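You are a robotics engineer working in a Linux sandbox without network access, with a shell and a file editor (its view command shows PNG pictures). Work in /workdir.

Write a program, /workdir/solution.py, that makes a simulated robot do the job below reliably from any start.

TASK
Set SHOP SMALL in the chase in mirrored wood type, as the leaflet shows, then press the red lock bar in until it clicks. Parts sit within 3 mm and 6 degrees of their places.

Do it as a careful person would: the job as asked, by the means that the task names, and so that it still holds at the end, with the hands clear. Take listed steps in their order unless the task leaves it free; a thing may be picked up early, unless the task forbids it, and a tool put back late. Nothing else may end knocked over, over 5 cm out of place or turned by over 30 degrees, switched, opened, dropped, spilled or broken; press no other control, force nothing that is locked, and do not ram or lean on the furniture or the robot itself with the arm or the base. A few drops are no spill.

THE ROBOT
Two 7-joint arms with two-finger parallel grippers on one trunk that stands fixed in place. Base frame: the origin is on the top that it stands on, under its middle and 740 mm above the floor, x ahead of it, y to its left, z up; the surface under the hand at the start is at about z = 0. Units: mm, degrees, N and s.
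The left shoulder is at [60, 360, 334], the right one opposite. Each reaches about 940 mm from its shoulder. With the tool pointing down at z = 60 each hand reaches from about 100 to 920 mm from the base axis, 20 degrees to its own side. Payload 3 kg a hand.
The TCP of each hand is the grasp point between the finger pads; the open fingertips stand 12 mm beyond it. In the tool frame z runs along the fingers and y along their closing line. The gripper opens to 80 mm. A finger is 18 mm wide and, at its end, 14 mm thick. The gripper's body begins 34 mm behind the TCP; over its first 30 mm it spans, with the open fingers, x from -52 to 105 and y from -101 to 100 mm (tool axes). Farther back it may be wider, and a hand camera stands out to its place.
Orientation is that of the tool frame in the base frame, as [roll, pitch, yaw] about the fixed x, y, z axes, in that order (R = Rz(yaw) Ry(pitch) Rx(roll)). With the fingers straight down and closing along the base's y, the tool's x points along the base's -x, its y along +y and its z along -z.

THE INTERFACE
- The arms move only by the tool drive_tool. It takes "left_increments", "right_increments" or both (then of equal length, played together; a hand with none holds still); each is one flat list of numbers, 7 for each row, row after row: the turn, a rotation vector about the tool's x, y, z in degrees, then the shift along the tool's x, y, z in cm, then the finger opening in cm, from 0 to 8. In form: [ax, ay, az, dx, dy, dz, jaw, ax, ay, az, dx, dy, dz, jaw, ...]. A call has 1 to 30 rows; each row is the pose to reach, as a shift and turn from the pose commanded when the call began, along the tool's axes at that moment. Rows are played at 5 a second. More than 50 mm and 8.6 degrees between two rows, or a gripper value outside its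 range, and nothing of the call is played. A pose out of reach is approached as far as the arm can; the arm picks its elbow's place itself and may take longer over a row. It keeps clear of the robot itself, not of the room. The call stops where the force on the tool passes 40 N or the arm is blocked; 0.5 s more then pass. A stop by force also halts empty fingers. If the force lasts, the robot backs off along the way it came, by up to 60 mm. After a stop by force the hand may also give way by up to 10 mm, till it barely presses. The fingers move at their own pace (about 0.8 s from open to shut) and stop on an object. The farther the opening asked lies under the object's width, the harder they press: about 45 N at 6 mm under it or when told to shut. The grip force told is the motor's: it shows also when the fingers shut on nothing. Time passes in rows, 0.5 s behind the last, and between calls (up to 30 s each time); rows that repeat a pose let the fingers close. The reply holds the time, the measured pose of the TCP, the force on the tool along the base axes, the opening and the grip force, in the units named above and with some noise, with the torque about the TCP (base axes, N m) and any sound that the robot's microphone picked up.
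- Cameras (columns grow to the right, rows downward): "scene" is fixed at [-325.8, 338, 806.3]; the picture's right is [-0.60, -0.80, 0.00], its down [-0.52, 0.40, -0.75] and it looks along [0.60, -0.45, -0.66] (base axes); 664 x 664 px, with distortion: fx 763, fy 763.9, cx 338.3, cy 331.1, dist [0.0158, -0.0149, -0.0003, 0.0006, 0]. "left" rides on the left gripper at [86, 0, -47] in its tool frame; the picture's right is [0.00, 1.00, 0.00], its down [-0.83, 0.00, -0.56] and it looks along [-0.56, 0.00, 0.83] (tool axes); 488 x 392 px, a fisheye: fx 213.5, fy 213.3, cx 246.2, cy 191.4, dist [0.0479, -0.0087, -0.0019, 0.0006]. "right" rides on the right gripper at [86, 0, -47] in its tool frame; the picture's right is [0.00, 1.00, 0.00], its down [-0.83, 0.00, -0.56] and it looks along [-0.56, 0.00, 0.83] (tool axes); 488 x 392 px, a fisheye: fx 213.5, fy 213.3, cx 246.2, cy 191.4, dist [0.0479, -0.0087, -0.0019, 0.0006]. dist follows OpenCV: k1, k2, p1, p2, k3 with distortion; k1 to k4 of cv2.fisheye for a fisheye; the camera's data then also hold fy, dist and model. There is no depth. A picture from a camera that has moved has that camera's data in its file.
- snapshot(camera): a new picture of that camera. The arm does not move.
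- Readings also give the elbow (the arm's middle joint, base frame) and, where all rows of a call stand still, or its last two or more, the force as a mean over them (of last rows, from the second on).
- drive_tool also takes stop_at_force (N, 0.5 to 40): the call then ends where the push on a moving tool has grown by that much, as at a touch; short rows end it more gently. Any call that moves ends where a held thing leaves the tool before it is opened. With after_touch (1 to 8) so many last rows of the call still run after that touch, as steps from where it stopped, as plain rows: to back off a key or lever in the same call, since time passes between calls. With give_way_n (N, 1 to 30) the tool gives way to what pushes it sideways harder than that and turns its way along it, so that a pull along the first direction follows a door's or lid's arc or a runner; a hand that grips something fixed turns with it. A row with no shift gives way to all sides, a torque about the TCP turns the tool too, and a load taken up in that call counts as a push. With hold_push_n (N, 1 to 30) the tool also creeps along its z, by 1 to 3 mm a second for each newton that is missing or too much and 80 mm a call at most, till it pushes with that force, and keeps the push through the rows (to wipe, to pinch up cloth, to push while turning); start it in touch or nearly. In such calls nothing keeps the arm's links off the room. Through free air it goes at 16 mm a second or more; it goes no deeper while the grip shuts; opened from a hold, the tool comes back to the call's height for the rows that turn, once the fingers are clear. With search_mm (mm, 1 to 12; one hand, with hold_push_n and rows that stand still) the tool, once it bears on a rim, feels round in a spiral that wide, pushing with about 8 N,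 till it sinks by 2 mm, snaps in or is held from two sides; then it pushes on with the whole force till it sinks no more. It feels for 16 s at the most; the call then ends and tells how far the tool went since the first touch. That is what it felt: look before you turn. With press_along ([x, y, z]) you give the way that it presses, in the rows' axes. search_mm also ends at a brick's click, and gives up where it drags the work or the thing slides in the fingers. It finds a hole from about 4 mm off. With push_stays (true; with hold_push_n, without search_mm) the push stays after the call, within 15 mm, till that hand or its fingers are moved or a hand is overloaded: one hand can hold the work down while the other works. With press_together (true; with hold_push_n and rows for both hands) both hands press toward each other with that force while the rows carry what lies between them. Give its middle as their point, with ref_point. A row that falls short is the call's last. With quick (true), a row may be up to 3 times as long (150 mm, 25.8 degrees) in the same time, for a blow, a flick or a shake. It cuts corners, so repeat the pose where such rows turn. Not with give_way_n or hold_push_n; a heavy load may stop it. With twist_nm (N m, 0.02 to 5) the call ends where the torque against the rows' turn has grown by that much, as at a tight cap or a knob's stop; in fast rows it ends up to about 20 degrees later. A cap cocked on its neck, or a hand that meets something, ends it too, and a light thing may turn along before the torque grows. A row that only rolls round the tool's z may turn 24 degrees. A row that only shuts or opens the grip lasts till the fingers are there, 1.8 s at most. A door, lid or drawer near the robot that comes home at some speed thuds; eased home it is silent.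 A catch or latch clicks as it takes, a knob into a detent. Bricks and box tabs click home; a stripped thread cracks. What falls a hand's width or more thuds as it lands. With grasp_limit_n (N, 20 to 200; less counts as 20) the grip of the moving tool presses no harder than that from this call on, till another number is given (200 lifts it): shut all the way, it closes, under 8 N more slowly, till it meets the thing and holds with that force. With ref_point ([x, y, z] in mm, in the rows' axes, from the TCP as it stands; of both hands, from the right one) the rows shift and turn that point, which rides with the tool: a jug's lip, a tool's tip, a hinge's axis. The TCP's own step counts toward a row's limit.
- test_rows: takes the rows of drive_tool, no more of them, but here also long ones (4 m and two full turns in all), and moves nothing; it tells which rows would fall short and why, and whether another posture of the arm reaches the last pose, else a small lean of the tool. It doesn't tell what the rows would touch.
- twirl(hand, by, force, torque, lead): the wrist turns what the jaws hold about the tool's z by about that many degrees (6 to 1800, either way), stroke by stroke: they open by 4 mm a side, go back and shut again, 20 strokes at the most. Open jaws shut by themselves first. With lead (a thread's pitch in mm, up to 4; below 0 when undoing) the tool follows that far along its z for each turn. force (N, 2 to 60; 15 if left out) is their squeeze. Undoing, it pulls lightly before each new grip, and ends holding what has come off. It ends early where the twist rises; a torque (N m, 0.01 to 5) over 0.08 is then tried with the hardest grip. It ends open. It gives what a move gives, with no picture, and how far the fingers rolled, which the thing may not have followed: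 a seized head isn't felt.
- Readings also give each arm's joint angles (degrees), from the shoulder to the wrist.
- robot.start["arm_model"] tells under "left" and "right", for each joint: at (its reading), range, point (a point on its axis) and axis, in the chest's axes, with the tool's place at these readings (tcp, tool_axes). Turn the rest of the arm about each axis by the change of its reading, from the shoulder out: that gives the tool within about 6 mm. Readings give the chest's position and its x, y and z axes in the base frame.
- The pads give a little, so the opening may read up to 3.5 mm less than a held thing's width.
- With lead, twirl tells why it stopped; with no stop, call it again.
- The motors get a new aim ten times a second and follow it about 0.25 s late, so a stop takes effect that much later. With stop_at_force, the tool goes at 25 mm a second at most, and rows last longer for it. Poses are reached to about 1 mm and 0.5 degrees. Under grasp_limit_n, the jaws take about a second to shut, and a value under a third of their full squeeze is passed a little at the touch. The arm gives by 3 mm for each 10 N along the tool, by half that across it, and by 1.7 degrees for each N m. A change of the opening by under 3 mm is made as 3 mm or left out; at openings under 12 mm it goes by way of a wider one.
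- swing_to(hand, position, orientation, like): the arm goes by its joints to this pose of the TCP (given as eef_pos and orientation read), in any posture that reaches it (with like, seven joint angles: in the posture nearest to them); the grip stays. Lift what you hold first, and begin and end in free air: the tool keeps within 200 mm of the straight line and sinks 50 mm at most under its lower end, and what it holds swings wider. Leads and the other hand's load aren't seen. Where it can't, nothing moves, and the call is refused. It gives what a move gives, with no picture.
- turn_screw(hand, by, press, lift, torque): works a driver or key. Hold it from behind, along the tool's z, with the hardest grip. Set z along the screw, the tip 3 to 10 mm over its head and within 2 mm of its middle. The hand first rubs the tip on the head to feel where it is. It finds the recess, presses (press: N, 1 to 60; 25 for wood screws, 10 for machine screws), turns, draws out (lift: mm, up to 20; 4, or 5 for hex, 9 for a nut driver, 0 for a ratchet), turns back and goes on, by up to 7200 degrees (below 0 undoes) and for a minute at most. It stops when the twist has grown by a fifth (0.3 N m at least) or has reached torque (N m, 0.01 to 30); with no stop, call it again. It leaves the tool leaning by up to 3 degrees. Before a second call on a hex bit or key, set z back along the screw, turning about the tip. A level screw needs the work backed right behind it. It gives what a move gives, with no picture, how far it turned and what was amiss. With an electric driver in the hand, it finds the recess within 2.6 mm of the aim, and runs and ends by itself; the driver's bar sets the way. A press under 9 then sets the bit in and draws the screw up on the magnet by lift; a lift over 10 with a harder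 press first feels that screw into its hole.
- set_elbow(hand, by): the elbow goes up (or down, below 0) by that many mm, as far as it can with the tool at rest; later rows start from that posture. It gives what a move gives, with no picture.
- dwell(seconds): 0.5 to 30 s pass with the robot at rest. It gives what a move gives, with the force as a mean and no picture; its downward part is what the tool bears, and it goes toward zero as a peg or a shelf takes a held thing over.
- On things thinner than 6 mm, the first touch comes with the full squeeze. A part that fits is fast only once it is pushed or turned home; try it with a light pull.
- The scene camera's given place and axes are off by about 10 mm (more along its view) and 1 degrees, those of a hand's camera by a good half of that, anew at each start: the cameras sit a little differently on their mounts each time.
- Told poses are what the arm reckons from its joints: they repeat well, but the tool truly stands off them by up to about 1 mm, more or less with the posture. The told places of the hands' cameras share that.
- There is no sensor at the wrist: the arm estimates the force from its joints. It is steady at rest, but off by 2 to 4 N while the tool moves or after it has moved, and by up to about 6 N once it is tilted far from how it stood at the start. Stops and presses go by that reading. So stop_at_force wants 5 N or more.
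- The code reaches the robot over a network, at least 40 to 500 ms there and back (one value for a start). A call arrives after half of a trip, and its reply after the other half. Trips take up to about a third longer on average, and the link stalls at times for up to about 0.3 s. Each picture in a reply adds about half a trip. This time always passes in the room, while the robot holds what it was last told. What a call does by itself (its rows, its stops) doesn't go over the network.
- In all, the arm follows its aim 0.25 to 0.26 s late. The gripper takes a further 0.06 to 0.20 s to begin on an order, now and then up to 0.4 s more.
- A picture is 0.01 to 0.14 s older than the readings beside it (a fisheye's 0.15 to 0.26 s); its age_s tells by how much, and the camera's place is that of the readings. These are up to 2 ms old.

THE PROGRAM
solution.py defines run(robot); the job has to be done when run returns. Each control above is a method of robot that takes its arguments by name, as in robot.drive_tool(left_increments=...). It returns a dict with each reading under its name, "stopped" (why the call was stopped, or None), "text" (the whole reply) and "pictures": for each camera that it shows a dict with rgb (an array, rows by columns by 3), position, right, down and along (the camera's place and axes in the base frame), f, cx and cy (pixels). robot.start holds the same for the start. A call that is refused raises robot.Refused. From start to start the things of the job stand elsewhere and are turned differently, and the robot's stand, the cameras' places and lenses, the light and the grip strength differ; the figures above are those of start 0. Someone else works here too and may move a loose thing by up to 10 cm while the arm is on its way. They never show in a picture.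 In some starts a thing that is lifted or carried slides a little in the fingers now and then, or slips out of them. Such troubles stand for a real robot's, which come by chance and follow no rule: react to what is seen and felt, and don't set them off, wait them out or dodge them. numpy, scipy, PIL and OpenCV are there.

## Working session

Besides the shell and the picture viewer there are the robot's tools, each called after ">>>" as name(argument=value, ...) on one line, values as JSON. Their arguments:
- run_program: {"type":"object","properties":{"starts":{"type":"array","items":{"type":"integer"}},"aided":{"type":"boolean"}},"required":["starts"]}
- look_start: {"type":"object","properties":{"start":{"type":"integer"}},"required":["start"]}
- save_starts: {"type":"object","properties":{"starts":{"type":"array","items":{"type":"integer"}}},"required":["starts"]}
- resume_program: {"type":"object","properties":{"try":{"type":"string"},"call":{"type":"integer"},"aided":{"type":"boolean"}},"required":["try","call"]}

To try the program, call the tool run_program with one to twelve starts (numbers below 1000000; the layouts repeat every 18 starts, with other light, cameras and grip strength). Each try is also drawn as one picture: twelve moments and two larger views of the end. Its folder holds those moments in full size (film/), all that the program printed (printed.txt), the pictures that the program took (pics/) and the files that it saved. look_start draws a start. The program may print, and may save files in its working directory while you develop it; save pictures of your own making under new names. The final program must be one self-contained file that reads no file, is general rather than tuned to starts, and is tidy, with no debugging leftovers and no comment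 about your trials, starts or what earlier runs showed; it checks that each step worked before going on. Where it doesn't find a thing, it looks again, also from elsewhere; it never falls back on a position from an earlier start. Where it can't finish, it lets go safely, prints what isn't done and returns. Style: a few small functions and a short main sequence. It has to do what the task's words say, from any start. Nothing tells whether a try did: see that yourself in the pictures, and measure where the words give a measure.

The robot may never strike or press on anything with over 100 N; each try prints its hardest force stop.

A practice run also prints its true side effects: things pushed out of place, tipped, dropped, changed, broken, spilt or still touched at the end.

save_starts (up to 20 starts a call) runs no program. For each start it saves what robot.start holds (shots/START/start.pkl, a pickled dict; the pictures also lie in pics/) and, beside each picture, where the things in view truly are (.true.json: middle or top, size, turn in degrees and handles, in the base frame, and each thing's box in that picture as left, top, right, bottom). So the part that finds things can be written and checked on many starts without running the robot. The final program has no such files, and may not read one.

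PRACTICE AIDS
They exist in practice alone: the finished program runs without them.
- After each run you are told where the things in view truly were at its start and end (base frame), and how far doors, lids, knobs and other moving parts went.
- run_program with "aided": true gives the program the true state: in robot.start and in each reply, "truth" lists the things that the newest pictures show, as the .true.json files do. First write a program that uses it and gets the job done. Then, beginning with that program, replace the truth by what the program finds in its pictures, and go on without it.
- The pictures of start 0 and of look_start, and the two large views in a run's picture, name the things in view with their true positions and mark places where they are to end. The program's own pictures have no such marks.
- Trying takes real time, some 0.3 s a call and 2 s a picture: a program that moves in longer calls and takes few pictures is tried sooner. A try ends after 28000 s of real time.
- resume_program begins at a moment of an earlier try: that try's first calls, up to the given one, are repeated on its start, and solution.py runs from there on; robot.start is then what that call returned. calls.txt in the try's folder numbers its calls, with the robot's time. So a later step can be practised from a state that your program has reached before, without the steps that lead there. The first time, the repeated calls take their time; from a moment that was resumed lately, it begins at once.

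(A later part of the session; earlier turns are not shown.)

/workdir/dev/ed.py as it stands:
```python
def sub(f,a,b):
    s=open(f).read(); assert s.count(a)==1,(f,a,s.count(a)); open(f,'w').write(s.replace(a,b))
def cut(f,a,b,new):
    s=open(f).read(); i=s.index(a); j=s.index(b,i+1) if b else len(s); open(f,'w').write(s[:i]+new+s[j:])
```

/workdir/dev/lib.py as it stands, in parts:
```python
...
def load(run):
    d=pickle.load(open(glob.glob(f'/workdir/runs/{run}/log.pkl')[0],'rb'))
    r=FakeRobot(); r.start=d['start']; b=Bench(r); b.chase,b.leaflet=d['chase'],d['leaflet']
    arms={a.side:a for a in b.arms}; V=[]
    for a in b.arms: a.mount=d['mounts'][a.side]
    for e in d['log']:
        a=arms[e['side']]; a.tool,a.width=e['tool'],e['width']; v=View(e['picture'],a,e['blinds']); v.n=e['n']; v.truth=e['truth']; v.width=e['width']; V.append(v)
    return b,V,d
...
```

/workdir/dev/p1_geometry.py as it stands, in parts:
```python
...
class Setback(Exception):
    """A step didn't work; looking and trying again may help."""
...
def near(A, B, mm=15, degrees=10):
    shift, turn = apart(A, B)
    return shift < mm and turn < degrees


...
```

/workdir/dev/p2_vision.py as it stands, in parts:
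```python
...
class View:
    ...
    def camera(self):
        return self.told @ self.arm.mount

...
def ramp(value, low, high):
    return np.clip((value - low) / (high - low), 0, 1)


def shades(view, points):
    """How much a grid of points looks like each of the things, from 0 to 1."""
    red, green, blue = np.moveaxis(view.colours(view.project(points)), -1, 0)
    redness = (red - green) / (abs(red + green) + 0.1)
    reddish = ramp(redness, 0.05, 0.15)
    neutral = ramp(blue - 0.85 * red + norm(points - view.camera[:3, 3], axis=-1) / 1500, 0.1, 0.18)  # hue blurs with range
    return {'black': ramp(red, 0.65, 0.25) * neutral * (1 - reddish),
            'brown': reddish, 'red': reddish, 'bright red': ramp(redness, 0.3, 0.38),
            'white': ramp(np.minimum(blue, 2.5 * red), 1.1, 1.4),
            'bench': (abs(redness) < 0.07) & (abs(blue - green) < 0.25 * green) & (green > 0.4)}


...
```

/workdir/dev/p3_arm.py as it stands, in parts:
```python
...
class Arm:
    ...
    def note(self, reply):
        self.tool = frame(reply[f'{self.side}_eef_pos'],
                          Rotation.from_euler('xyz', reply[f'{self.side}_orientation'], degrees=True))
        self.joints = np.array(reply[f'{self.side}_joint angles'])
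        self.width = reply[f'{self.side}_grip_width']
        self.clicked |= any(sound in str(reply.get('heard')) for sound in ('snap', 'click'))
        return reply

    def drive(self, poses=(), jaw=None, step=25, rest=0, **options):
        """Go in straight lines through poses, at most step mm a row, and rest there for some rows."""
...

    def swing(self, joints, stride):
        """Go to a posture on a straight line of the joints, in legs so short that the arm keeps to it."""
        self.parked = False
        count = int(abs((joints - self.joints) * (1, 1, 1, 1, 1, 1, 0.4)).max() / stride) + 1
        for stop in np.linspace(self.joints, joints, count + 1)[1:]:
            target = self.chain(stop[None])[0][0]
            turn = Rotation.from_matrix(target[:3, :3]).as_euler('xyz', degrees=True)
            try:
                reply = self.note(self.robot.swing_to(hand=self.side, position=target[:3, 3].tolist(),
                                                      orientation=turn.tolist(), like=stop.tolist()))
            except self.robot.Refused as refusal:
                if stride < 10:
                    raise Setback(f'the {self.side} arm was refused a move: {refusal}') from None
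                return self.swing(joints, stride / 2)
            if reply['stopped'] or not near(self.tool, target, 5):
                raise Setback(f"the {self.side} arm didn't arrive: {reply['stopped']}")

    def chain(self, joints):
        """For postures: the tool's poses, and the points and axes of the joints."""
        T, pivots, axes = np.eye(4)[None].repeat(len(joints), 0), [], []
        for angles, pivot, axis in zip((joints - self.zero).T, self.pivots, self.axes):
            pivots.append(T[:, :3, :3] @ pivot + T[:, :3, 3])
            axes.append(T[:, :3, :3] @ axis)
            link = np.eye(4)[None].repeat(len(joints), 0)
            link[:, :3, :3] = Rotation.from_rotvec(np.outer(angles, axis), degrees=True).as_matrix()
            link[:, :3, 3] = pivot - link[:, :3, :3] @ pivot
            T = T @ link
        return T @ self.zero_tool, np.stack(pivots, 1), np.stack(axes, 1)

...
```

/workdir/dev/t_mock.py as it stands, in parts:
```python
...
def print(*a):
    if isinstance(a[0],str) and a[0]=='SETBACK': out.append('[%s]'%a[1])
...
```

```bash
cd /workdir/dev; cat > t_c.py <<'E'
import pickle,glob,numpy as np
np.set_printoptions(suppress=True,precision=0,linewidth=170)
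R=[]
for f in glob.glob('../runs/*/log.pkl'):
    d=pickle.load(open(f,'rb'))
    for n,k,kw,r in d.get('calls',[]):
        if k!='swing_to': continue
        s=kw['hand']
        if s+'_elbow' in r: R.append([s=='left',*r[s+'_joint angles'],*r[s+'_elbow'],*r[s+'_eef_pos']])
R=np.array(R); print(len(R)); R[R[:,0]==1,9]*=-1;  R[R[:,0]==1,12]*=-1
print(R[np.argsort(-R[:,1])[:25]]); print(R[np.argsort(-R[:,9])[:12]]); print(R.min(0),R.max(0))
E
python t_c.py
```

```text
794
[[   0.  117.   11.  -72.  153.   24.   26.  113.   91. -249.  640.  374.  -90.  120.]
 [   1.  113.   12.  -68.  151.   25.   26.  113.   93. -243.  637.  380.  -84.  120.]
 [   0.  106.   11.  -61.  150.   23.   26.  114.  103. -244.  636.  387.  -79.  120.]
 [   0.  105.   11.  -61.  150.   22.   26.  115.  104. -245.  637.  387.  -79.  120.]
 [   0.   89.   10.  -50.  148. -162.  -26. -202.  126. -254.  636.  256. -169.  120.]
 [   0.   83.   22.    2.  133.    7.   47. -170.   82. -167.  597.   88.   77.   60.]
 [   0.   82.   -0.  -38.  151. -120.  -12. -188.  120. -306.  651.  254.  -24.  162.]
 [   0.   80.   20.    2.  137.   22.   42. -156.   89. -176.  602.   89.   74.   61.]
 [   1.   79.   22.  -10.  125.    6.   34.  110.  110. -175.  598.  259.  166.  120.]
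 [   0.   78.    5.  -35.  155.   12.   24.   77.  127. -275.  642.  355. -101.  100.]
 [   0.   76.   -3.  -39.  153.   15.   36.   23.  121. -328.  653.  361. -102.  147.]
 [   1.   76.    9.  -27.  162. -158.  -10.  -51.  124. -251.  635.  160. -195.   64.]
 [   1.   76.    9.  -26.  162. -158.  -10.  -49.  124. -249.  635.  160. -195.   64.]
 [   1.   76.    9.  -27.  162. -156.  -10.  -52.  125. -252.  635.  160. -196.   64.]
 [   1.   76.    9.  -26.  162. -159.  -10.  -49.  124. -249.  634.  160. -196.   64.]
 [   1.   76.    9.  -25.  162. -159.  -10.  -48.  125. -250.  635.  160. -196.   64.]
 [   1.   75.    9.  -26.  163. -157.  -10.  -52.  126. -252.  635.  160. -195.   64.]
 [   1.   74.    9.  -24.  162. -160.  -10.  -47.  125. -250.  635.  161. -196.   64.]
 [   1.   74.    9.  -23.  162. -161.  -10.  -45.  125. -249.  634.  160. -196.   64.]
 [   0.   74.   44.   -7.   96.   -3.   44.  -64.  148.  -97.  507.  330.  251.   61.]
 [   0.   72.   -3.  -35.  151.   16.   37.   24.  121. -325.  653.  375.  -97.  156.]
 [   0.   72.   23.   -1.  134.    1.   23. -101.  123. -169.  592.  228.  127.   64.]
 [   0.   72.   24.   -1.  132.    1.   24. -101.  126. -167.  589.  239.  130.   64.]
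 [   0.   72.   16.   -1.  147.   -0.   17.  -85.  115. -201.  614.  210.   62.   64.]
 [   1.   71.   22.   -3.  124.    2.   34.   22.  125. -179.  598.  266.  165.  119.]]
[[   0.   68.   69.   -3.   48.    3.   64.  -83.  186.  -61.  370.  374.  368.   64.]
 [   0.   69.   59.   -4.   46.    4.   76.  -83.  180.  -71.  428.  374.  368.  204.]
 [   0.   62.   57.   -2.   71.    2.   52.  -75.  208.  -88.  438.  430.  295.   63.]
 [   0.   74.   44.   -7.   96.   -3.   44.  -64.  148.  -97.  507.  330.  251.   61.]
 [   0.   61.   48.    9.   86.   -9.   46.  -48.  191. -100.  482.  325.  296.   64.]
 [   0.   64.   46.   -1.   90.    2.   44.  -73.  188. -104.  492.  380.  261.   63.]
 [   0.   61.   46.    9.   87.   -9.   48.  -49.  187. -106.  496.  325.  295.   89.]
 [   0.   64.   42.    2.   99.   -2.   40.   22.  176. -113.  514.  331.  250.   63.]
 [   0.   62.   40.    5.  102.   -5.   38.  -16.  177. -120.  522.  314.  244.   63.]
 [   0.   58.   44.    5.   96.   -6.   41.  -39.  201. -121.  507.  372.  242.   63.]
 [   1.   47.   64.    5.   57.   -5.   59.  -27.  273. -121.  399.  562.  236.   63.]
 [   1.   52.   52.    3.   77.   -3.   52.  -28.  242. -123.  466.  497.  234.   84.]]
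[   0.  -47.  -47.  -72.   46. -162.  -26. -205. -123. -480.  370.   88. -693.   55.] [  1. 117.  69.  80. 171. 154.  90. 115. 304. -61. 661. 672. 368. 517.]
```

```bash
cd /workdir/dev; cat > t_calls.py <<'E'
import pickle,sys,glob
d=pickle.load(open(f'/workdir/runs/{sys.argv[1]}/log.pkl','rb'))
for n,k,kw,r in d['calls']:
    if int(sys.argv[2])<=n<=int(sys.argv[3]):
        s=kw.get('hand') or ('left' if 'left_increments' in kw else 'right')
        print(n,k[:5],s[0],r['t'],r[s+'_eef_pos'],r[s+'_orientation'],'w',r[s+'_grip_width'],'F',r[s+'_contact_force'],(r.get('stopped') or '')[:100],r.get('heard') or '')
E
python t_calls.py 021_start4 52 60; python t_calls.py 021_start4 233 240
python - <<'E'
import sys; sys.path.insert(0,'/workdir/dev')
from ed import *
sub('/workdir/dev/p2_vision.py',"""    neutral = ramp(blue - 0.85 * red + norm(points - view.camera[:3, 3], axis=-1) / 1500, 0.1, 0.18)  # hue blurs with range
    return {'black': ramp(red, 0.65, 0.25) * neutral * (1 - reddish),""","""    neutral = ramp(blue - 0.85 * red + norm(points - view.camera[:3, 3], axis=-1) / 1500, 0.1, 0.18)  # hue blurs with range
    return {'black': np.maximum(ramp(red, 0.65, 0.25) * neutral, ramp(red, 0.25, 0.15)) * (1 - reddish),""")
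cut('/workdir/dev/p3_arm.py',"    def swing(self, joints, stride):","    def chain(",'''    def swing(self, joints, stride):
        """Go to a posture on a straight line of the joints, in legs so short that the arm keeps to it."""
        self.parked = False
        count = int(abs((joints - self.joints) * (1, 1, 1, 1, 1, 1, 0.4)).max() / stride) + 1
        for stop in np.linspace(self.joints, joints, count + 1)[1:]:
            way = self.chain(np.linspace(self.joints, stop, 8))[0][1:]
            turn = Rotation.from_matrix(way[-1, :3, :3]).as_euler('xyz', degrees=True)
            try:
                reply = self.note(self.robot.swing_to(hand=self.side, position=way[-1, :3, 3].tolist(),
                                                      orientation=turn.tolist(), like=stop.tolist()))
            except self.robot.Refused:
                reply = self.drive(way)
            if reply['stopped'] or not near(self.tool, way[-1], 5):
                raise Setback(f"the {self.side} arm didn't arrive: {reply['stopped']}")

''')
E
./mk.sh p1_geometry.py p2_vision.py p3_arm.py p4_job.py p5_main.py dbg.py x_job.py
```

```text
52 drive r 105.5 [88.1, 77.2, 60.1] [179.8, 22.4, 68.9] w 80.0 F [0.9, 1.2, 0.1]  
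54 drive r 111.5 [88.3, 75.1, 50.8] [-179.9, 22.5, 68.1] w 69.0 F [-1.1, 1.9, -0.6]  
55 drive r 114.8 [87.3, 76.2, 20.3] [-179.9, 22.6, 68.2] w 69.0 F [0.2, 1.5, 0.7]  
56 drive r 116.9 [86.7, 76.2, 20.1] [-179.9, 22.5, 68.2] w 47.1 F [0.0, 2.6, 0.4]  
57 drive r 118.7 [86.7, 76.2, 20.1] [-179.9, 22.5, 68.2] w 69.2 F [0.0, 2.6, 0.2]  
58 drive r 120.3 [87.1, 75.9, 60.4] [-179.9, 22.5, 68.2] w 69.2 F [-0.7, -1.0, -0.1]  
59 drive r 121.3 [86.7, 76.4, 69.6] [-179.8, 22.5, 68.2] w 69.2 F [0.1, 0.8, -0.8]  
60 drive r 123.2 [87.0, 75.9, 69.7] [-179.9, 22.5, 68.2] w 80.0 F [-0.3, 0.6, -0.2]  
233 drive r 421.5 [89.6, 74.4, 60.7] [-179.9, 22.6, 39.5] w 80.0 F [-2.8, 1.7, 0.1]  
235 drive r 428.7 [89.4, 74.5, 49.9] [179.9, 22.2, 38.6] w 51.0 F [-0.7, -1.2, 0.7]  
236 drive r 431.8 [89.1, 73.9, 20.5] [-179.9, 22.6, 38.7] w 51.0 F [-0.8, 1.0, 0.5]  
237 drive r 433.9 [89.1, 74.0, 20.6] [-179.9, 22.6, 38.7] w 23.3 F [-0.8, 0.8, 0.6]  
238 drive r 435.4 [89.6, 73.0, 59.7] [-179.9, 22.7, 38.7] w 23.3 F [-1.2, 1.3, -0.1]  
239 swing r 436.9 [199.5, 123.3, 60.0] [-178.9, 22.6, 42.6] w 23.1 F [0.6, -1.1, 0.2]  
240 swing r 438.3 [333.4, 132.6, 60.3] [-179.8, 22.4, 44.9] w 23.1 F [-2.0, 0.0, 0.6]  
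built
```

>>> run_program(starts=[2,6,7,8,9,10,11,12,13,14,15,16], aided=true)

```text
start 2: the program ran to its end; ended at 327 s after 194 calls; force stops 0; side effects: none; picture: runs/024_start2/film.png
truly, at the start (base frame, mm): type letter s middle [489.0, 232.0, 12.0], turned -3.0 degrees; type letter h middle [161.0, 194.0, 12.0], turned 102.0 degrees; type letter o middle [213.0, 325.0, 12.0], turned 37.0 degrees; type letter p middle [233.0, 30.0, 12.0], turned 144.0 degrees; type letter s middle [427.0, 234.0, 12.0], turned 167.0 degrees; type letter m middle [468.0, 137.0, 12.0], turned -161.0 degrees; type letter a middle [509.0, 11.0, 12.0], turned 171.0 degrees; type letter l middle [416.0, 59.0, 12.0], turned 177.0 degrees; type letter l middle [225.0, 109.0, 12.0], turned -141.0 degrees; spacing block middle [478.0, -252.0, 9.0], turned -154.0 degrees; type setting leaflet middle [650.0, -51.0, 133.0], turned -91.0 degrees
truly, at the end (base frame, mm): type letter s middle [489.0, 232.0, 12.0], turned -3.0 degrees; type letter h middle [416.0, -128.0, 18.0], turned -90.0 degrees; type letter o middle [416.0, -101.0, 18.0], turned -90.0 degrees; type letter p middle [416.0, -76.0, 18.0], turned -90.0 degrees; type letter s middle [416.0, -154.0, 18.0], turned 90.0 degrees; type letter m middle [468.0, 137.0, 12.0], turned -161.0 degrees; type letter a middle [509.0, 11.0, 12.0], turned 171.0 degrees; type letter l middle [416.0, 59.0, 12.0], turned 177.0 degrees; type letter l middle [225.0, 109.0, 12.0], turned -141.0 degrees; spacing block middle [416.0, -50.0, 15.0], turned -90.0 degrees; spacing strip middle [201.0, -300.0, 9.0], turned 11.0 degrees; lock bar middle [185.0, -166.0, 10.0], turned -14.0 degrees
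FAILED Setback('the right hand fell short')
cpu 19 chase [379.6 -99.7   0. ] -90.1

start 6: the program ran to its end; ended at 640 s after 357 calls; force stops 0; side effects: none; picture: runs/024_start6/film.png
truly, at the start (base frame, mm): type letter s middle [172.0, 192.0, 12.0], turned 61.0 degrees; type letter h middle [296.0, 286.0, 12.0], turned 75.0 degrees; type letter o middle [364.0, 109.0, 12.0], turned 53.0 degrees; type letter p middle [172.0, 70.0, 12.0], turned 171.0 degrees; type letter s middle [103.0, 232.0, 12.0], turned -149.0 degrees; type letter m middle [270.0, 79.0, 12.0], turned -4.0 degrees; type letter a middle [121.0, -66.0, 12.0], turned 129.0 degrees; type letter l middle [189.0, 367.0, 12.0], turned -23.0 degrees; type letter l middle [376.0, 414.0, 12.0], turned 111.0 degrees; spacing block middle [285.0, -234.0, 9.0], turned 109.0 degrees; spacing strip middle [333.0, -342.0, 9.0], turned -83.0 degrees; lock bar middle [83.0, -219.0, 10.0], turned -69.0 degrees; type setting leaflet middle [591.0, -35.0, 133.0], turned -90.0 degrees
truly, at the end (base frame, mm): type letter s middle [367.0, -104.0, 18.0], turned 90.0 degrees; type letter h middle [367.0, -78.0, 18.0], turned 90.0 degrees; type letter o middle [367.0, -51.0, 18.0], turned 90.0 degrees; type letter p middle [367.0, -26.0, 18.0], turned -90.0 degrees; type letter s middle [297.0, -104.0, 18.0], turned 90.0 degrees; type letter m middle [296.0, -74.0, 18.0], turned -90.0 degrees; type letter a middle [297.0, -41.0, 18.0], turned -90.0 degrees; type letter l middle [189.0, 367.0, 12.0], turned -23.0 degrees; type letter l middle [376.0, 414.0, 12.0], turned 111.0 degrees; spacing block middle [366.0, 0.0, 15.0], turned 90.0 degrees; spacing strip middle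 [340.0, -50.0, 15.0], turned -90.0 degrees; lock bar middle [83.0, -219.0, 10.0], turned -69.0 degrees
FAILED Setback("the L won't go in")
cpu 77 chase [330.1 -49.7   0. ] -90.0

start 7: the program ran to its end; ended at 719 s after 379 calls; force stops 0; side effects: none; picture: runs/024_start7/film.png
truly, at the start (base frame, mm): type letter s middle [421.0, 323.0, 12.0], turned 109.0 degrees; type letter h middle [279.0, 340.0, 12.0], turned -67.0 degrees; type letter o middle [461.0, 220.0, 12.0], turned -104.0 degrees; type letter s middle [491.0, 11.0, 12.0], turned -161.0 degrees; type letter m middle [584.0, 316.0, 12.0], turned 52.0 degrees; type letter a middle [184.0, 263.0, 12.0], turned 134.0 degrees; type letter l middle [530.0, 373.0, 12.0], turned -3.0 degrees; type letter l middle [340.0, 232.0, 12.0], turned 9.0 degrees; spacing block middle [474.0, -342.0, 9.0], turned -126.0 degrees; spacing strip middle [421.0, -236.0, 9.0], turned -106.0 degrees; lock bar middle [207.0, -94.0, 10.0], turned 95.0 degrees; type setting leaflet middle [646.0, 21.0, 133.0], turned -87.0 degrees
truly, at the end (base frame, mm): type letter s middle [364.0, -54.0, 18.0], turned 90.0 degrees; type letter h middle [416.0, -28.0, 18.0], turned 90.0 degrees; type letter o middle [417.0, -1.0, 18.0], turned -90.0 degrees; type letter p middle [417.0, 24.0, 18.0], turned -90.0 degrees; type letter s middle [416.0, -54.0, 18.0], turned 90.0 degrees; type letter m middle [364.0, -24.0, 18.0], turned -90.0 degrees; type letter a middle [364.0, 9.0, 18.0], turned -90.0 degrees; type letter l middle [364.0, 55.0, 18.0], turned -90.0 degrees; type letter l middle [365.0, 35.0, 18.0], turned -90.0 degrees; spacing block middle [417.0, 50.0, 15.0], turned -90.0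 degrees; spacing strip middle [391.0, -1.0, 15.0], turned -90.0 degrees; lock bar middle [207.0, -94.0, 10.0], turned 95.0 degrees; type setting leaflet middle [646.0, 21.0, 133.0], turned -87.0 degrees
FAILED Setback("the bar can't be made out")
cpu 51 chase [379.7   0.1   0. ] -89.9

start 8: the program ran to its end; ended at 518 s after 261 calls; force stops 0; side effects: none; picture: runs/024_start8/film.png
truly, at the start (base frame, mm): type letter s middle [205.0, 75.0, 12.0], turned 105.0 degrees; type letter h middle [307.0, 204.0, 12.0], turned 6.0 degrees; type letter o middle [112.0, 207.0, 12.0], turned 156.0 degrees; type letter p middle [466.0, 298.0, 12.0], turned -161.0 degrees; type letter s middle [318.0, 36.0, 12.0], turned 87.0 degrees; type letter m middle [99.0, 77.0, 12.0], turned 32.0 degrees; type letter a middle [168.0, -60.0, 12.0], turned -125.0 degrees; type letter l middle [445.0, -48.0, 12.0], turned 150.0 degrees; type letter l middle [417.0, 212.0, 12.0], turned -84.0 degrees; spacing block middle [467.0, -225.0, 9.0], turned 110.0 degrees; spacing strip middle [197.0, -436.0, 9.0], turned 110.0 degrees; lock bar middle [270.0, -266.0, 10.0], turned -121.0 degrees; type setting leaflet middle [582.0, 37.0, 133.0], turned -90.0 degrees
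truly, at the end (base frame, mm): type letter s middle [205.0, 75.0, 12.0], turned 105.0 degrees; type letter h middle [366.0, -128.0, 18.0], turned -90.0 degrees; type letter o middle [366.0, -101.0, 18.0], turned 90.0 degrees; type letter p middle [366.0, -76.0, 18.0], turned -90.0 degrees; type letter s middle [366.0, -154.0, 18.0], turned 90.0 degrees; type letter m middle [99.0, 77.0, 12.0], turned 32.0 degrees; type letter a middle [168.0, -60.0, 12.0], turned -125.0 degrees; type letter l middle [445.0, -48.0, 12.0], turned 150.0 degrees; type letter l middle [417.0, 212.0, 12.0], turned -84.0 degrees; spacing block middle [467.0, -225.0, 9.0], turned 110.0 degrees; spacing strip middle [197.0, -436.0, 9.0], turned 110.0 degrees; lock bar middle [270.0, -266.0, 10.0], turned -121.0 degrees; type setting leaflet middle [582.0, 37.0, 133.0], turned -90.0 degrees
FAILED Setback("the block can't be made out")
cpu 46 chase [ 330.3 -100.3    0. ] -90.0

start 9: the program ran to its end; ended at 1007 s after 494 calls; force stops 0; side effects: none; picture: runs/024_start9/film.png
truly, at the start (base frame, mm): type letter s middle [223.0, 225.0, 12.0], turned 41.0 degrees; type letter h middle [342.0, 140.0, 12.0], turned -112.0 degrees; type letter o middle [192.0, 315.0, 12.0], turned 133.0 degrees; type letter p middle [420.0, 183.0, 12.0], turned 133.0 degrees; type letter s middle [138.0, 78.0, 12.0], turned -16.0 degrees; type letter m middle [571.0, 209.0, 12.0], turned -103.0 degrees; type letter a middle [294.0, 366.0, 12.0], turned 157.0 degrees; type letter l middle [260.0, 92.0, 12.0], turned 46.0 degrees; type letter l middle [381.0, 333.0, 12.0], turned 109.0 degrees; spacing block middle [278.0, -236.0, 9.0], turned 2.0 degrees; spacing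 strip middle [432.0, -143.0, 9.0], turned 89.0 degrees; lock bar middle [191.0, -183.0, 10.0], turned -116.0 degrees; type setting leaflet middle [601.0, -48.0, 133.0], turned -89.0 degrees
truly, at the end (base frame, mm): type letter s middle [314.0, -104.0, 18.0], turned 90.0 degrees; type letter h middle [367.0, -78.0, 18.0], turned -90.0 degrees; type letter o middle [367.0, -51.0, 18.0], turned 90.0 degrees; type letter p middle [367.0, -26.0, 18.0], turned -90.0 degrees; type letter s middle [366.0, -104.0, 18.0], turned -90.0 degrees; type letter m middle [314.0, -74.0, 18.0], turned -90.0 degrees; type letter a middle [314.0, -41.0, 18.0], turned -90.0 degrees; type letter l middle [314.0, -14.0, 18.0], turned -90.0 degrees; type letter l middle [314.0, 6.0, 18.0], turned -90.0 degrees; spacing block middle [366.0, 0.0, 15.0], turned 90.0 degrees; spacing strip middle [340.0, -50.0, 15.0], turned 90.0 degrees; lock bar middle [283.0, -50.0, 24.0], turned -90.0 degrees; type setting leaflet middle [601.0, -48.0, 133.0], turned -89.0 degrees
cpu 82 chase [330.6 -50.1   0. ] -90.0

start 10: the program ran to its end; ended at 452 s after 268 calls; force stops 0; side effects: none; picture: runs/024_start10/film.png
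truly, at the start (base frame, mm): type letter s middle [350.0, 199.0, 12.0], turned -142.0 degrees; type letter h middle [458.0, 127.0, 12.0], turned 35.0 degrees; type letter o middle [226.0, 234.0, 12.0], turned 71.0 degrees; type letter p middle [507.0, -114.0, 12.0], turned -172.0 degrees; type letter s middle [250.0, -78.0, 12.0], turned 66.0 degrees; type letter m middle [461.0, 380.0, 12.0], turned 101.0 degrees; type letter a middle [185.0, -41.0, 12.0], turned 155.0 degrees; spacing block middle [408.0, -164.0, 9.0], turned 94.0 degrees; spacing strip middle [390.0, -275.0, 9.0], turned 138.0 degrees; lock bar middle [278.0, 24.0, 11.0], turned 90.0 degrees; type setting leaflet middle [645.0, -1.0, 133.0], turned -90.0 degrees
truly, at the end (base frame, mm): type letter s middle [347.0, -54.0, 18.0], turned -90.0 degrees; type letter h middle [416.0, -28.0, 18.0], turned 90.0 degrees; type letter o middle [416.0, -1.0, 18.0], turned 90.0 degrees; type letter p middle [417.0, 24.0, 18.0], turned -90.0 degrees; type letter s middle [417.0, -54.0, 18.0], turned 90.0 degrees; type letter m middle [346.0, -24.0, 18.0], turned -90.0 degrees; type letter a middle [346.0, 9.0, 18.0], turned -90.0 degrees; type letter l middle [172.0, 399.0, 12.0], turned 158.0 degrees; type letter l middle [176.0, 301.0, 12.0], turned 60.0 degrees; spacing block middle [416.0, 50.0, 15.0], turned 90.0 degrees; spacing strip middle [390.0, 0.0, 15.0], turned 90.0 degrees; lock bar middle [278.0, 24.0, 11.0], turned 90.0 degrees
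FAILED Setback('the right hand fell short')
cpu 25 chase [380.1  -0.6   0. ] -90.2

start 11: the program ran to its end; ended at 279 s after 160 calls; force stops 0; side effects: none; picture: runs/024_start11/film.png
truly, at the start (base frame, mm): type letter s middle [111.0, -208.0, 12.0], turned -126.0 degrees; type letter h middle [-79.0, -186.0, 12.0], turned 173.0 degrees; type letter o middle [312.0, -36.0, 12.0], turned -47.0 degrees; type letter p middle [166.0, 158.0, 12.0], turned 63.0 degrees; type letter s middle [224.0, -21.0, 12.0], turned 30.0 degrees; type letter m middle [24.0, -96.0, 12.0], turned 36.0 degrees; type letter a middle [132.0, 15.0, 12.0], turned -7.0 degrees; type letter l middle [118.0, -73.0, 12.0], turned 142.0 degrees; type letter l middle [20.0, 191.0, 12.0], turned -130.0 degrees; spacing block middle [428.0, -173.0, 9.0], turned 9.0 degrees; spacing strip middle [244.0, -332.0, 9.0], turned -43.0 degrees; lock bar middle [305.0, -471.0, 10.0], turned -126.0 degrees; type setting leaflet middle [452.0, 28.0, 133.0], turned -45.0 degrees
truly, at the end (base frame, mm): type letter s middle [111.0, -208.0, 12.0], turned -126.0 degrees; type letter h middle [-79.0, -186.0, 12.0], turned 173.0 degrees; type letter o middle [312.0, -36.0, 12.0], turned -47.0 degrees; type letter p middle [166.0, 158.0, 12.0], turned 63.0 degrees; type letter s middle [331.0, -168.0, 18.0], turned -45.0 degrees; type letter m middle [24.0, -96.0, 12.0], turned 36.0 degrees; type letter a middle [132.0, 15.0, 12.0], turned -7.0 degrees; type letter l middle [118.0, -73.0, 12.0], turned 142.0 degrees; type letter l middle [20.0, 191.0, 12.0], turned -130.0 degrees; spacing block middle [428.0, -173.0, 9.0], turned 9.0 degrees; spacing strip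 middle [244.0, -332.0, 9.0], turned -43.0 degrees; lock bar middle [305.0, -471.0, 10.0], turned -126.0 degrees
FAILED Setback("the H can't be found")
cpu 25 chase [ 268.6 -156.     0. ] -45.3

start 12: the program ran to its end; ended at 273 s after 146 calls; force stops 0; side effects: none; picture: runs/024_start12/film.png
truly, at the start (base frame, mm): type letter s middle [313.0, 362.0, 12.0], turned 98.0 degrees; type letter h middle [180.0, 179.0, 12.0], turned 90.0 degrees; type letter o middle [319.0, 271.0, 12.0], turned -144.0 degrees; type letter p middle [464.0, 336.0, 12.0], turned 162.0 degrees; type letter s middle [503.0, -43.0, 12.0], turned -176.0 degrees; type letter m middle [412.0, 434.0, 12.0], turned 172.0 degrees; type letter a middle [256.0, 149.0, 12.0], turned -63.0 degrees; type letter l middle [250.0, -41.0, 12.0], turned 176.0 degrees; spacing block middle [241.0, -354.0, 9.0], turned -92.0 degrees; spacing strip middle [433.0, -340.0, 9.0], turned -128.0 degrees; lock bar middle [218.0, -208.0, 10.0], turned 60.0 degrees; type setting leaflet middle [637.0, 12.0, 133.0], turned -87.0 degrees
truly, at the end (base frame, mm): type letter s middle [313.0, 362.0, 12.0], turned 98.0 degrees; type letter h middle [416.0, -28.0, 18.0], turned 90.0 degrees; type letter o middle [416.0, -1.0, 18.0], turned -90.0 degrees; type letter p middle [416.0, 24.0, 18.0], turned -90.0 degrees; type letter s middle [416.0, -54.0, 18.0], turned 90.0 degrees; type letter m middle [412.0, 434.0, 12.0], turned 172.0 degrees; type letter a middle [256.0, 149.0, 12.0], turned -63.0 degrees; type letter l middle [250.0, -41.0, 12.0], turned 176.0 degrees; spacing block middle [241.0, -354.0, 9.0], turned -92.0 degrees; spacing strip middle [433.0, -340.0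, 9.0], turned -128.0 degrees; lock bar middle [218.0, -208.0, 10.0], turned 60.0 degrees
FAILED Setback('the right hand fell short')
cpu 12 chase [379.4  -1.1   0. ] -90.3

start 13: the program ran to its end; ended at 782 s after 414 calls; force stops 0; side effects: none; picture: runs/024_start13/film.png
truly, at the start (base frame, mm): type letter s middle [353.0, 89.0, 12.0], turned 123.0 degrees; type letter h middle [341.0, 207.0, 12.0], turned -8.0 degrees; type letter o middle [447.0, -70.0, 12.0], turned -75.0 degrees; type letter p middle [279.0, 60.0, 12.0], turned -118.0 degrees; type letter s middle [507.0, 324.0, 12.0], turned -79.0 degrees; type letter m middle [160.0, -174.0, 12.0], turned 6.0 degrees; type letter a middle [137.0, -30.0, 12.0], turned -112.0 degrees; type letter l middle [465.0, 151.0, 12.0], turned -14.0 degrees; type letter l middle [270.0, 152.0, 12.0], turned 50.0 degrees; spacing block middle [281.0, -285.0, 9.0], turned 117.0 degrees; spacing strip middle [407.0, -355.0, 9.0], turned 166.0 degrees; lock bar middle [229.0, -348.0, 10.0], turned 5.0 degrees; type setting leaflet middle [589.0, -100.0, 133.0], turned -90.0 degrees
truly, at the end (base frame, mm): type letter s middle [367.0, -154.0, 18.0], turned 90.0 degrees; type letter h middle [367.0, -128.0, 18.0], turned -90.0 degrees; type letter o middle [367.0, -101.0, 18.0], turned -90.0 degrees; type letter p middle [367.0, -76.0, 18.0], turned -90.0 degrees; type letter s middle [314.0, -154.0, 18.0], turned -90.0 degrees; type letter m middle [314.0, -124.0, 18.0], turned -90.0 degrees; type letter a middle [314.0, -91.0, 18.0], turned -90.0 degrees; type letter l middle [314.0, -45.0, 18.0], turned -90.0 degrees; type letter l middle [314.0, -65.0, 18.0], turned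 -90.0 degrees; spacing block middle [366.0, -50.0, 15.0], turned 90.0 degrees; spacing strip middle [340.0, -100.0, 15.0], turned 90.0 degrees; lock bar middle [283.0, -100.0, 24.0], turned -90.0 degrees; type setting leaflet middle [589.0, -100.0, 133.0], turned -90.0 degrees
cpu 42 chase [ 330.1 -100.2    0. ] -90.1

start 14: the program ran to its end; ended at 645 s after 370 calls; force stops 0; side effects: none; picture: runs/024_start14/film.png
truly, at the start (base frame, mm): type letter s middle [316.0, 242.0, 12.0], turned -97.0 degrees; type letter h middle [209.0, -15.0, 12.0], turned 10.0 degrees; type letter p middle [341.0, 134.0, 12.0], turned -172.0 degrees; type letter s middle [269.0, 357.0, 12.0], turned -157.0 degrees; type letter m middle [411.0, 174.0, 12.0], turned 135.0 degrees; type letter a middle [411.0, 89.0, 12.0], turned 16.0 degrees; type letter l middle [397.0, 354.0, 12.0], turned -22.0 degrees; spacing block middle [411.0, -197.0, 9.0], turned 121.0 degrees; lock bar middle [234.0, -305.0, 10.0], turned 10.0 degrees; type setting leaflet middle [595.0, -27.0, 133.0], turned -90.0 degrees
truly, at the end (base frame, mm): type letter s middle [367.0, -104.0, 18.0], turned -90.0 degrees; type letter h middle [367.0, -78.0, 18.0], turned -90.0 degrees; type letter o middle [367.0, -51.0, 18.0], turned -90.0 degrees; type letter p middle [367.0, -26.0, 18.0], turned -90.0 degrees; type letter s middle [296.0, -103.0, 18.0], turned 90.0 degrees; type letter m middle [366.0, 110.0, 18.0], turned -32.0 degrees; type letter a middle [411.0, 89.0, 12.0], turned 16.0 degrees; type letter l middle [397.0, 354.0, 12.0], turned -22.0 degrees; spacing block middle [366.0, 0.0, 15.0], turned 90.0 degrees; spacing strip middle [340.0, -50.0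, 15.0], turned 90.0 degrees; lock bar middle [234.0, -305.0, 10.0], turned 10.0 degrees; type setting leaflet middle [595.0, -27.0, 133.0], turned -90.0 degrees
FAILED Setback("the M can't be found")
cpu 57 chase [330.  -50.5   0. ] -90.1

start 15: the program ran to its end; ended at 292 s after 168 calls; force stops 0; side effects: none; picture: runs/024_start15/film.png
truly, at the start (base frame, mm): type letter s middle [187.0, 204.0, 12.0], turned -117.0 degrees; type letter h middle [313.0, 45.0, 12.0], turned 9.0 degrees; type letter o middle [181.0, 104.0, 12.0], turned -44.0 degrees; type letter p middle [395.0, -315.0, 12.0], turned 163.0 degrees; type letter m middle [175.0, -139.0, 12.0], turned -178.0 degrees; type letter a middle [177.0, -248.0, 12.0], turned -75.0 degrees; type letter l middle [153.0, -50.0, 12.0], turned 39.0 degrees; type letter l middle [216.0, -17.0, 12.0], turned 119.0 degrees; spacing block middle [239.0, -278.0, 9.0], turned 23.0 degrees; spacing strip middle [374.0, -392.0, 9.0], turned 168.0 degrees; lock bar middle [151.0, -482.0, 10.0], turned 8.0 degrees; type setting leaflet middle [583.0, -168.0, 133.0], turned -91.0 degrees
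truly, at the end (base frame, mm): type letter s middle [366.0, -204.0, 18.0], turned -90.0 degrees; type letter h middle [365.0, -124.0, 20.0], turned 155.0 degrees; type letter p middle [395.0, -315.0, 12.0], turned 163.0 degrees; type letter s middle [72.0, 241.0, 12.0], turned 32.0 degrees; type letter m middle [175.0, -139.0, 12.0], turned -178.0 degrees; type letter a middle [177.0, -248.0, 12.0], turned -75.0 degrees; spacing block middle [239.0, -278.0, 9.0], turned 23.0 degrees; spacing strip middle [374.0, -392.0, 9.0], turned 168.0 degrees; lock bar middle [151.0, -482.0, 10.0], turned 8.0 degrees; type setting leaflet middle [583.0, -168.0, 133.0], turned -91.0 degrees
FAILED Setback("the H can't be found")
cpu 21 chase [ 329.9 -149.9    0. ] -90.3

start 16: the program ran to its end; ended at 379 s after 184 calls; force stops 0; side effects: none; picture: runs/024_start16/film.png
truly, at the start (base frame, mm): type letter s middle [240.0, 272.0, 12.0], turned 129.0 degrees; type letter h middle [389.0, 517.0, 12.0], turned -167.0 degrees; type letter o middle [325.0, 425.0, 12.0], turned -132.0 degrees; type letter p middle [251.0, -117.0, 12.0], turned 143.0 degrees; type letter s middle [433.0, 258.0, 12.0], turned -96.0 degrees; type letter m middle [464.0, -38.0, 12.0], turned 69.0 degrees; type letter a middle [491.0, 424.0, 12.0], turned 151.0 degrees; type letter l middle [257.0, 154.0, 12.0], turned -81.0 degrees; spacing block middle [432.0, -209.0, 9.0], turned -167.0 degrees; spacing strip middle [325.0, -65.0, 9.0], turned -7.0 degrees; lock bar middle [219.0, -205.0, 10.0], turned 4.0 degrees; type setting leaflet middle [653.0, 105.0, 133.0], turned -89.0 degrees
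truly, at the end (base frame, mm): type letter s middle [240.0, 272.0, 12.0], turned 129.0 degrees; type letter h middle [416.0, 72.0, 18.0], turned 90.0 degrees; type letter o middle [525.0, 238.0, 13.0], turned -69.0 degrees; type letter p middle [251.0, -117.0, 12.0], turned 143.0 degrees; type letter s middle [416.0, 46.0, 18.0], turned -90.0 degrees; type letter m middle [464.0, -38.0, 12.0], turned 69.0 degrees; type letter a middle [491.0, 424.0, 12.0], turned 151.0 degrees; type letter l middle [60.0, 202.0, 12.0], turned -9.0 degrees; type letter l middle [257.0, 154.0, 12.0], turned -81.0 degrees; spacing block middle [432.0, -209.0, 9.0], turned -167.0 degrees; spacing strip middle [325.0, -65.0, 9.0], turned -7.0 degrees; lock bar middle [219.0, -205.0, 10.0], turned 4.0 degrees
FAILED Setback("the O can't be found")
cpu 24 chase [379.5  99.8   0. ] -89.9
```

```bash
cd /workdir/runs; for s in 2 6 7 8 9 10 11 12 13 14 15 16; do echo "== $s"; grep -E "SETBACK|REFUSED|^   #|take" 024_start$s/dbg.txt | cut -c1-150 | grep -B1 -E "SETBACK|REFUSED|^   #" | grep -v '^--' | head -24; grep -E "^  File" 024_start$s/dbg.txt | awk '{print $NF}' | tr '\n' ' '; echo; done
```

```text
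== 2
#139 take P(233.0,30.7,11.5 y144.7 r240 s0.78) right -1.5 lean 0 0 0 SET
   #144 t=251 swing_to stopped (right hand): the held thing left the tool; the commanded pose is now the measured None
SETBACK the right arm didn't arrive: stopped (right hand): the held thing left the tool; the commanded pose is now the measured one 144
#171 take block(478.2,-251.4,9.0 y26.0 r275 s0.69) right -1.8 lean 0 0 0 SET
   #191 REFUSED swing_to it found no way there; nothing moved
SETBACK the right hand fell short 192
swing g call _answer run job set_part line_up travel swing drive 
== 6
#294 take L(188.9,367.1,11.5 y-23.1 r141 s1.00) right 4.8 lean 45 0 0 LAY [300.2 160.4   0. ]
SETBACK the right hand fell short 296
#302 take L(189.0,367.3,11.5 y-22.8 r141 s1.00) right 4.8 lean 45 0 0 LAY [300.2 160.4   0. ]
SETBACK the right hand fell short 304
#310 take L(188.9,367.3,11.5 y-23.1 r149 s0.98) right 4.8 lean 45 0 0 LAY [300.2 160.4   0. ]
SETBACK the right hand fell short 312
#318 take L(188.9,367.2,11.5 y-22.7 r141 s1.00) right 4.8 lean 45 0 0 LAY [300.2 160.4   0. ]
SETBACK the right hand fell short 320
#328 take L(188.9,367.5,11.5 y-23.0 r140 s1.00) right 4.9 lean 45 0 0 LAY [300.2 160.4   0. ]
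SETBACK the right hand fell short 330
#336 take L(188.8,367.3,11.5 y-23.0 r141 s1.00) right 4.8 lean 45 0 0 LAY [300.2 160.4   0. ]
SETBACK the right hand fell short 338
#344 take L(188.9,367.2,11.5 y-23.0 r141 s1.00) right 4.8 lean 45 0 0 LAY [300.2 160.4   0. ]
SETBACK the right hand fell short 346
#352 take L(189.0,367.1,11.5 y-23.1 r141 s1.00) right 4.8 lean 45 0 0 LAY [300.2 160.4   0. ]
SETBACK the right hand fell short 354
run job set_part 
== 7
#312 take L(529.2,373.3,11.5 y-2.2 r166 s1.00) left -1.8 lean 0 0 0 SET
SETBACK the bar can't be made out 378
run job set_part line_up 
== 8
#151 take P(360.3,-340.4,11.5 y-179.9 r224 s0.89) left -1.5 lean 0 0 0 SET
SETBACK the block can't be made out 260
run job set_part line_up 
== 9
#472 take bar(182.1,126.8,18.3 y45.1 r194 s0.99) right -1.6 lean 1 0 0 SET
   #491 t=1002 drive_tool stopped in row 12 (right hand): the force on the tool changed by as much as was asked; the snap

== 10
#238 take A(185.2,-41.3,11.6 y154.8 r266 s0.75) left -1.7 lean 0 0 0 SET
   #258 REFUSED swing_to it found no way there; nothing moved
#261 take L(177.1,299.9,11.5 y60.1 r290 s0.83) right 2.0 lean 23 0 0 LAY [351.  239.5   0. ]
SETBACK the right hand fell short 262
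   #265 REFUSED swing_to it found no way there; nothing moved
SETBACK the right hand fell short 266
swing g call _answer run job set_part line_up travel swing drive 
== 11
#73 take S(396.1,-242.2,11.5 y46.0 r256 s0.79) left -1.7 lean 0 0 0 SET
SETBACK the H can't be found 160
run job set_part line_up find 
== 12
#119 take P(524.4,306.8,11.5 y162.2 r255 s0.81) left -1.4 lean 0 0 0 SET
   #143 REFUSED swing_to it found no way there; nothing moved
SETBACK the right hand fell short 144
swing g call _answer run job set_part line_up travel swing drive 
== 13
#392 take bar(212.1,111.8,18.8 y-45.2 r206 s0.95) right -1.1 lean 4 0 0 SET
   #411 t=777 drive_tool stopped in row 9 (right hand): the force on the tool changed by as much as was asked; the  snap

== 14
#202 take strip(361.2,279.0,9.1 y-0.0 r287 s0.70) right -1.6 lean 0 0 0 SET
   #206 t=365 drive_tool stopped in row 4 (right hand): the held thing left the tool; the commanded pose is now the None
SETBACK the strip slipped out 206
#278 take M(411.8,173.8,11.6 y134.6 r215 s0.88) right -1.3 lean 0 0 0 SET
   #283 t=489 swing_to stopped (right hand): the held thing left the tool; the commanded pose is now the measured None
SETBACK the right arm didn't arrive: stopped (right hand): the held thing left the tool; the commanded pose is now the measured one 283
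SETBACK the M can't be found 370
run job set_part line_up find 
== 15
#75 take H(312.6,45.0,11.5 y8.6 r193 s0.96) right -1.4 lean 0 0 0 SET
   #81 t=140 swing_to stopped (right hand): the held thing left the tool; the commanded pose is now the measured None
SETBACK the right arm didn't arrive: stopped (right hand): the held thing left the tool; the commanded pose is now the measured one 81
SETBACK the H can't be found 168
run job set_part line_up find 
== 16
#94 take O(324.9,424.6,11.6 y47.6 r201 s0.93) left 2.0 lean 0 0 0 SET
   #102 t=201 swing_to stopped (left hand): the held thing left the tool; the commanded pose is now the measured  None
SETBACK the left arm didn't arrive: stopped (left hand): the held thing left the tool; the commanded pose is now the measured one 102
SETBACK the O can't be found 184
run job set_part line_up find 
```

```bash
cd /workdir/dev; python t_calls.py 024_start2 141 145;echo; python t_calls.py 024_start2 188 192; echo; python t_calls.py 024_start6 291 296; echo; python t_calls.py 024_start10 255 266; echo;  python t_calls.py 024_start12 140 144; echo; python t_calls.py 024_start14 204 206; python t_calls.py 024_start14 280 283; echo; python t_calls.py 024_start15 77 81; echo; python t_calls.py 024_start16 96 102
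```

```text
141 drive r 245.7 [233.4, 30.8, 23.1] [-180.0, 0.0, 144.8] w 54.1 F [1.1, 0.5, 0.3]  
142 drive r 247.6 [233.4, 30.7, 23.1] [-180.0, 0.0, 144.8] w 41.1 F [1.1, 0.5, 0.7]  
143 drive r 249.0 [232.7, 30.8, 64.1] [-179.9, 0.0, 144.8] w 41.1 F [-1.9, -1.2, -2.7]  
144 swing r 250.7 [274.6, 16.8, 64.2] [-179.9, -0.2, 171.4] w 0.0 F [-1.3, 2.3, -1.6] stopped (right hand): the held thing left the tool; the commanded pose is now the measured one 
145 drive r 251.6 [274.2, 16.8, 69.2] [-179.9, -0.2, 171.3] w 0.0 F [-1.9, 0.1, -1.4]  

189 swing r 319.7 [410.8, -98.1, 69.1] [-172.8, -5.9, -66.4] w 79.9 F [-0.4, 0.8, -1.7]  
190 swing r 321.5 [361.8, -143.1, 61.3] [-172.8, -10.7, -41.3] w 79.9 F [-0.2, -0.2, -0.1]  
191 swing r 323.2 [281.5, -208.6, 53.9] [-176.7, -8.3, -14.9] w 79.9 F [-0.5, 0.1, -1.9]  
192 drive r 325.4 [205.7, -293.1, 58.4] [-179.9, -1.2, 8.7] w 79.9 F [-0.5, 1.2, 0.9]  

291 swing r 531.5 [193.8, 364.2, 118.1] [179.8, -45.0, 156.7] w 80.0 F [1.4, 0.3, -0.7]  
292 swing r 533.4 [195.3, 364.7, 58.5] [179.9, -44.9, 156.6] w 80.0 F [0.9, -0.4, -0.2]  
293 drive r 534.5 [195.1, 364.5, 58.2] [179.9, -44.9, 156.6] w 80.0 F [0.9, -0.4, -0.5]  
295 drive r 538.2 [195.6, 363.7, 47.6] [179.9, -44.9, 157.1] w 54.0 F [1.9, -0.7, 1.8]  
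296 drive r 539.3 [195.6, 363.7, 47.8] [179.9, -44.9, 157.1] w 54.0 F [1.9, -0.8, 1.8]  

255 swing l 428.5 [535.7, 347.2, 294.4] [177.6, -2.6, 136.4] w 80.0 F [2.5, 1.4, -0.7]  
256 swing l 431.3 [313.5, 613.4, 515.7] [-180.0, 0.0, 179.9] w 80.0 F [2.1, -0.7, -0.7]  
257 swing r 433.3 [591.7, -314.8, 366.0] [-177.1, -9.8, -121.9] w 80.0 F [-0.2, 1.1, 0.8]  
258 swing r 435.8 [410.0, 177.0, 182.0] [177.1, 2.6, -62.9] w 80.0 F [-0.3, 1.7, 0.3]  
259 drive r 439.4 [180.8, 297.4, 60.2] [-179.9, 22.3, -30.3] w 80.0 F [1.5, 0.9, 1.6]  
260 drive r 440.4 [180.8, 297.2, 60.2] [-179.9, 22.4, -30.3] w 80.0 F [1.4, 1.1, 1.7]  
262 drive r 444.6 [180.0, 297.8, 59.0] [-179.9, 22.4, -30.3] w 32.4 F [0.3, 1.3, 1.5]  
263 drive r 445.8 [180.3, 297.1, 70.1] [-179.9, 22.3, -30.4] w 32.4 F [0.5, 0.2, 0.7]  
264 drive r 447.8 [180.2, 297.2, 70.0] [-180.0, 22.3, -30.4] w 80.0 F [0.5, 0.3, 0.8]  
266 drive r 451.5 [180.2, 297.2, 70.0] [-180.0, 22.3, -30.4] w 80.0 F [0.5, 0.1, 0.7]  

140 swing l 262.0 [313.2, 613.4, 516.1] [-179.9, -0.1, 179.8] w 79.9 F [1.5, 0.8, 0.3]  
141 swing r 264.7 [495.8, -511.6, 427.6] [155.2, 25.3, 176.1] w 79.9 F [-2.7, -1.1, 1.5]  
142 swing r 266.6 [560.5, -451.6, 316.7] [132.4, 24.3, 143.4] w 79.9 F [-1.1, 0.2, -2.1]  
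143 swing r 268.7 [473.0, -414.6, 152.6] [142.1, 5.9, 115.1] w 79.9 F [-1.0, 0.0, -0.3]  
144 drive r 272.3 [267.0, -361.1, 65.9] [175.4, -0.3, 92.8] w 79.9 F [-1.3, -0.2, 0.2]  

204 drive r 361.9 [361.3, 279.1, 19.0] [179.7, -0.1, 0.0] w 21.6 F [0.7, 2.3, 0.0]  
205 drive r 363.7 [361.4, 279.0, 19.0] [-179.8, 0.1, 0.0] w 9.0 F [-0.8, 2.3, 1.1]  
206 drive r 365.0 [361.6, 279.0, 58.1] [179.8, -0.2, 0.1] w 0.0 F [-2.0, 2.8, 0.0] stopped in row 4 (right hand): the held thing left the tool; the commanded pose is now the measured  
280 drive r 483.9 [411.8, 173.9, 23.7] [179.9, -0.2, 134.4] w 54.1 F [-2.7, 3.0, 3.7]  
281 drive r 485.9 [411.8, 174.0, 23.7] [179.9, -0.3, 134.4] w 41.0 F [-2.6, 3.1, 4.0]  
282 drive r 487.3 [411.6, 173.3, 63.1] [179.9, -0.2, 134.4] w 41.0 F [-1.0, 3.3, 0.0]  
283 swing r 489.2 [394.0, 99.9, 63.3] [179.7, -0.1, 174.1] w 0.0 F [-1.8, -0.5, 0.9] stopped (right hand): the held thing left the tool; the commanded pose is now the measured one 

77 drive r 133.5 [312.4, 45.4, 22.5] [179.7, 0.2, 8.6] w 54.0 F [-1.8, 0.1, 0.5]  
78 drive r 135.5 [312.4, 45.3, 23.0] [179.8, 0.2, 8.6] w 41.0 F [-1.7, 0.1, 0.1]  
79 drive r 136.9 [312.8, 44.2, 63.7] [180.0, 0.0, 8.6] w 41.0 F [-1.0, 0.8, -1.2]  
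80 swing r 138.5 [358.4, -66.7, 63.2] [179.9, 0.0, -40.8] w 41.0 F [-0.9, 0.3, -1.4]  
81 swing r 140.0 [368.0, -148.0, 63.4] [-179.7, 0.3, -76.9] w 0.0 F [0.2, -0.2, -0.3] stopped (right hand): the held thing left the tool; the commanded pose is now the measured one 

96 drive l 190.9 [325.0, 425.1, 23.4] [-179.9, 0.1, 47.6] w 54.1 F [-0.2, 0.2, 0.5]  
97 drive l 193.0 [325.1, 425.2, 23.9] [180.0, -0.1, 47.6] w 41.2 F [0.2, 0.2, 0.2]  
98 drive l 194.7 [323.9, 424.0, 63.9] [180.0, -0.1, 47.6] w 41.2 F [-1.6, -1.1, -1.7]  
99 swing l 196.4 [384.8, 421.9, 59.7] [-178.3, -8.4, 0.6] w 41.2 F [-0.9, -0.5, -2.5]  
100 swing l 198.0 [443.0, 387.1, 65.4] [-171.2, -10.7, -47.5] w 41.2 F [-0.8, 1.3, 0.0]  
101 swing l 199.6 [480.9, 324.1, 76.1] [-164.6, -5.9, -96.2] w 41.2 F [-2.9, -0.5, -0.2]  
102 swing l 201.2 [491.4, 274.2, 81.6] [-164.2, -0.5, -128.2] w 0.0 F [-0.7, -0.9, -0.5] stopped (left hand): the held thing left the tool; the commanded pose is now the measured one 
```

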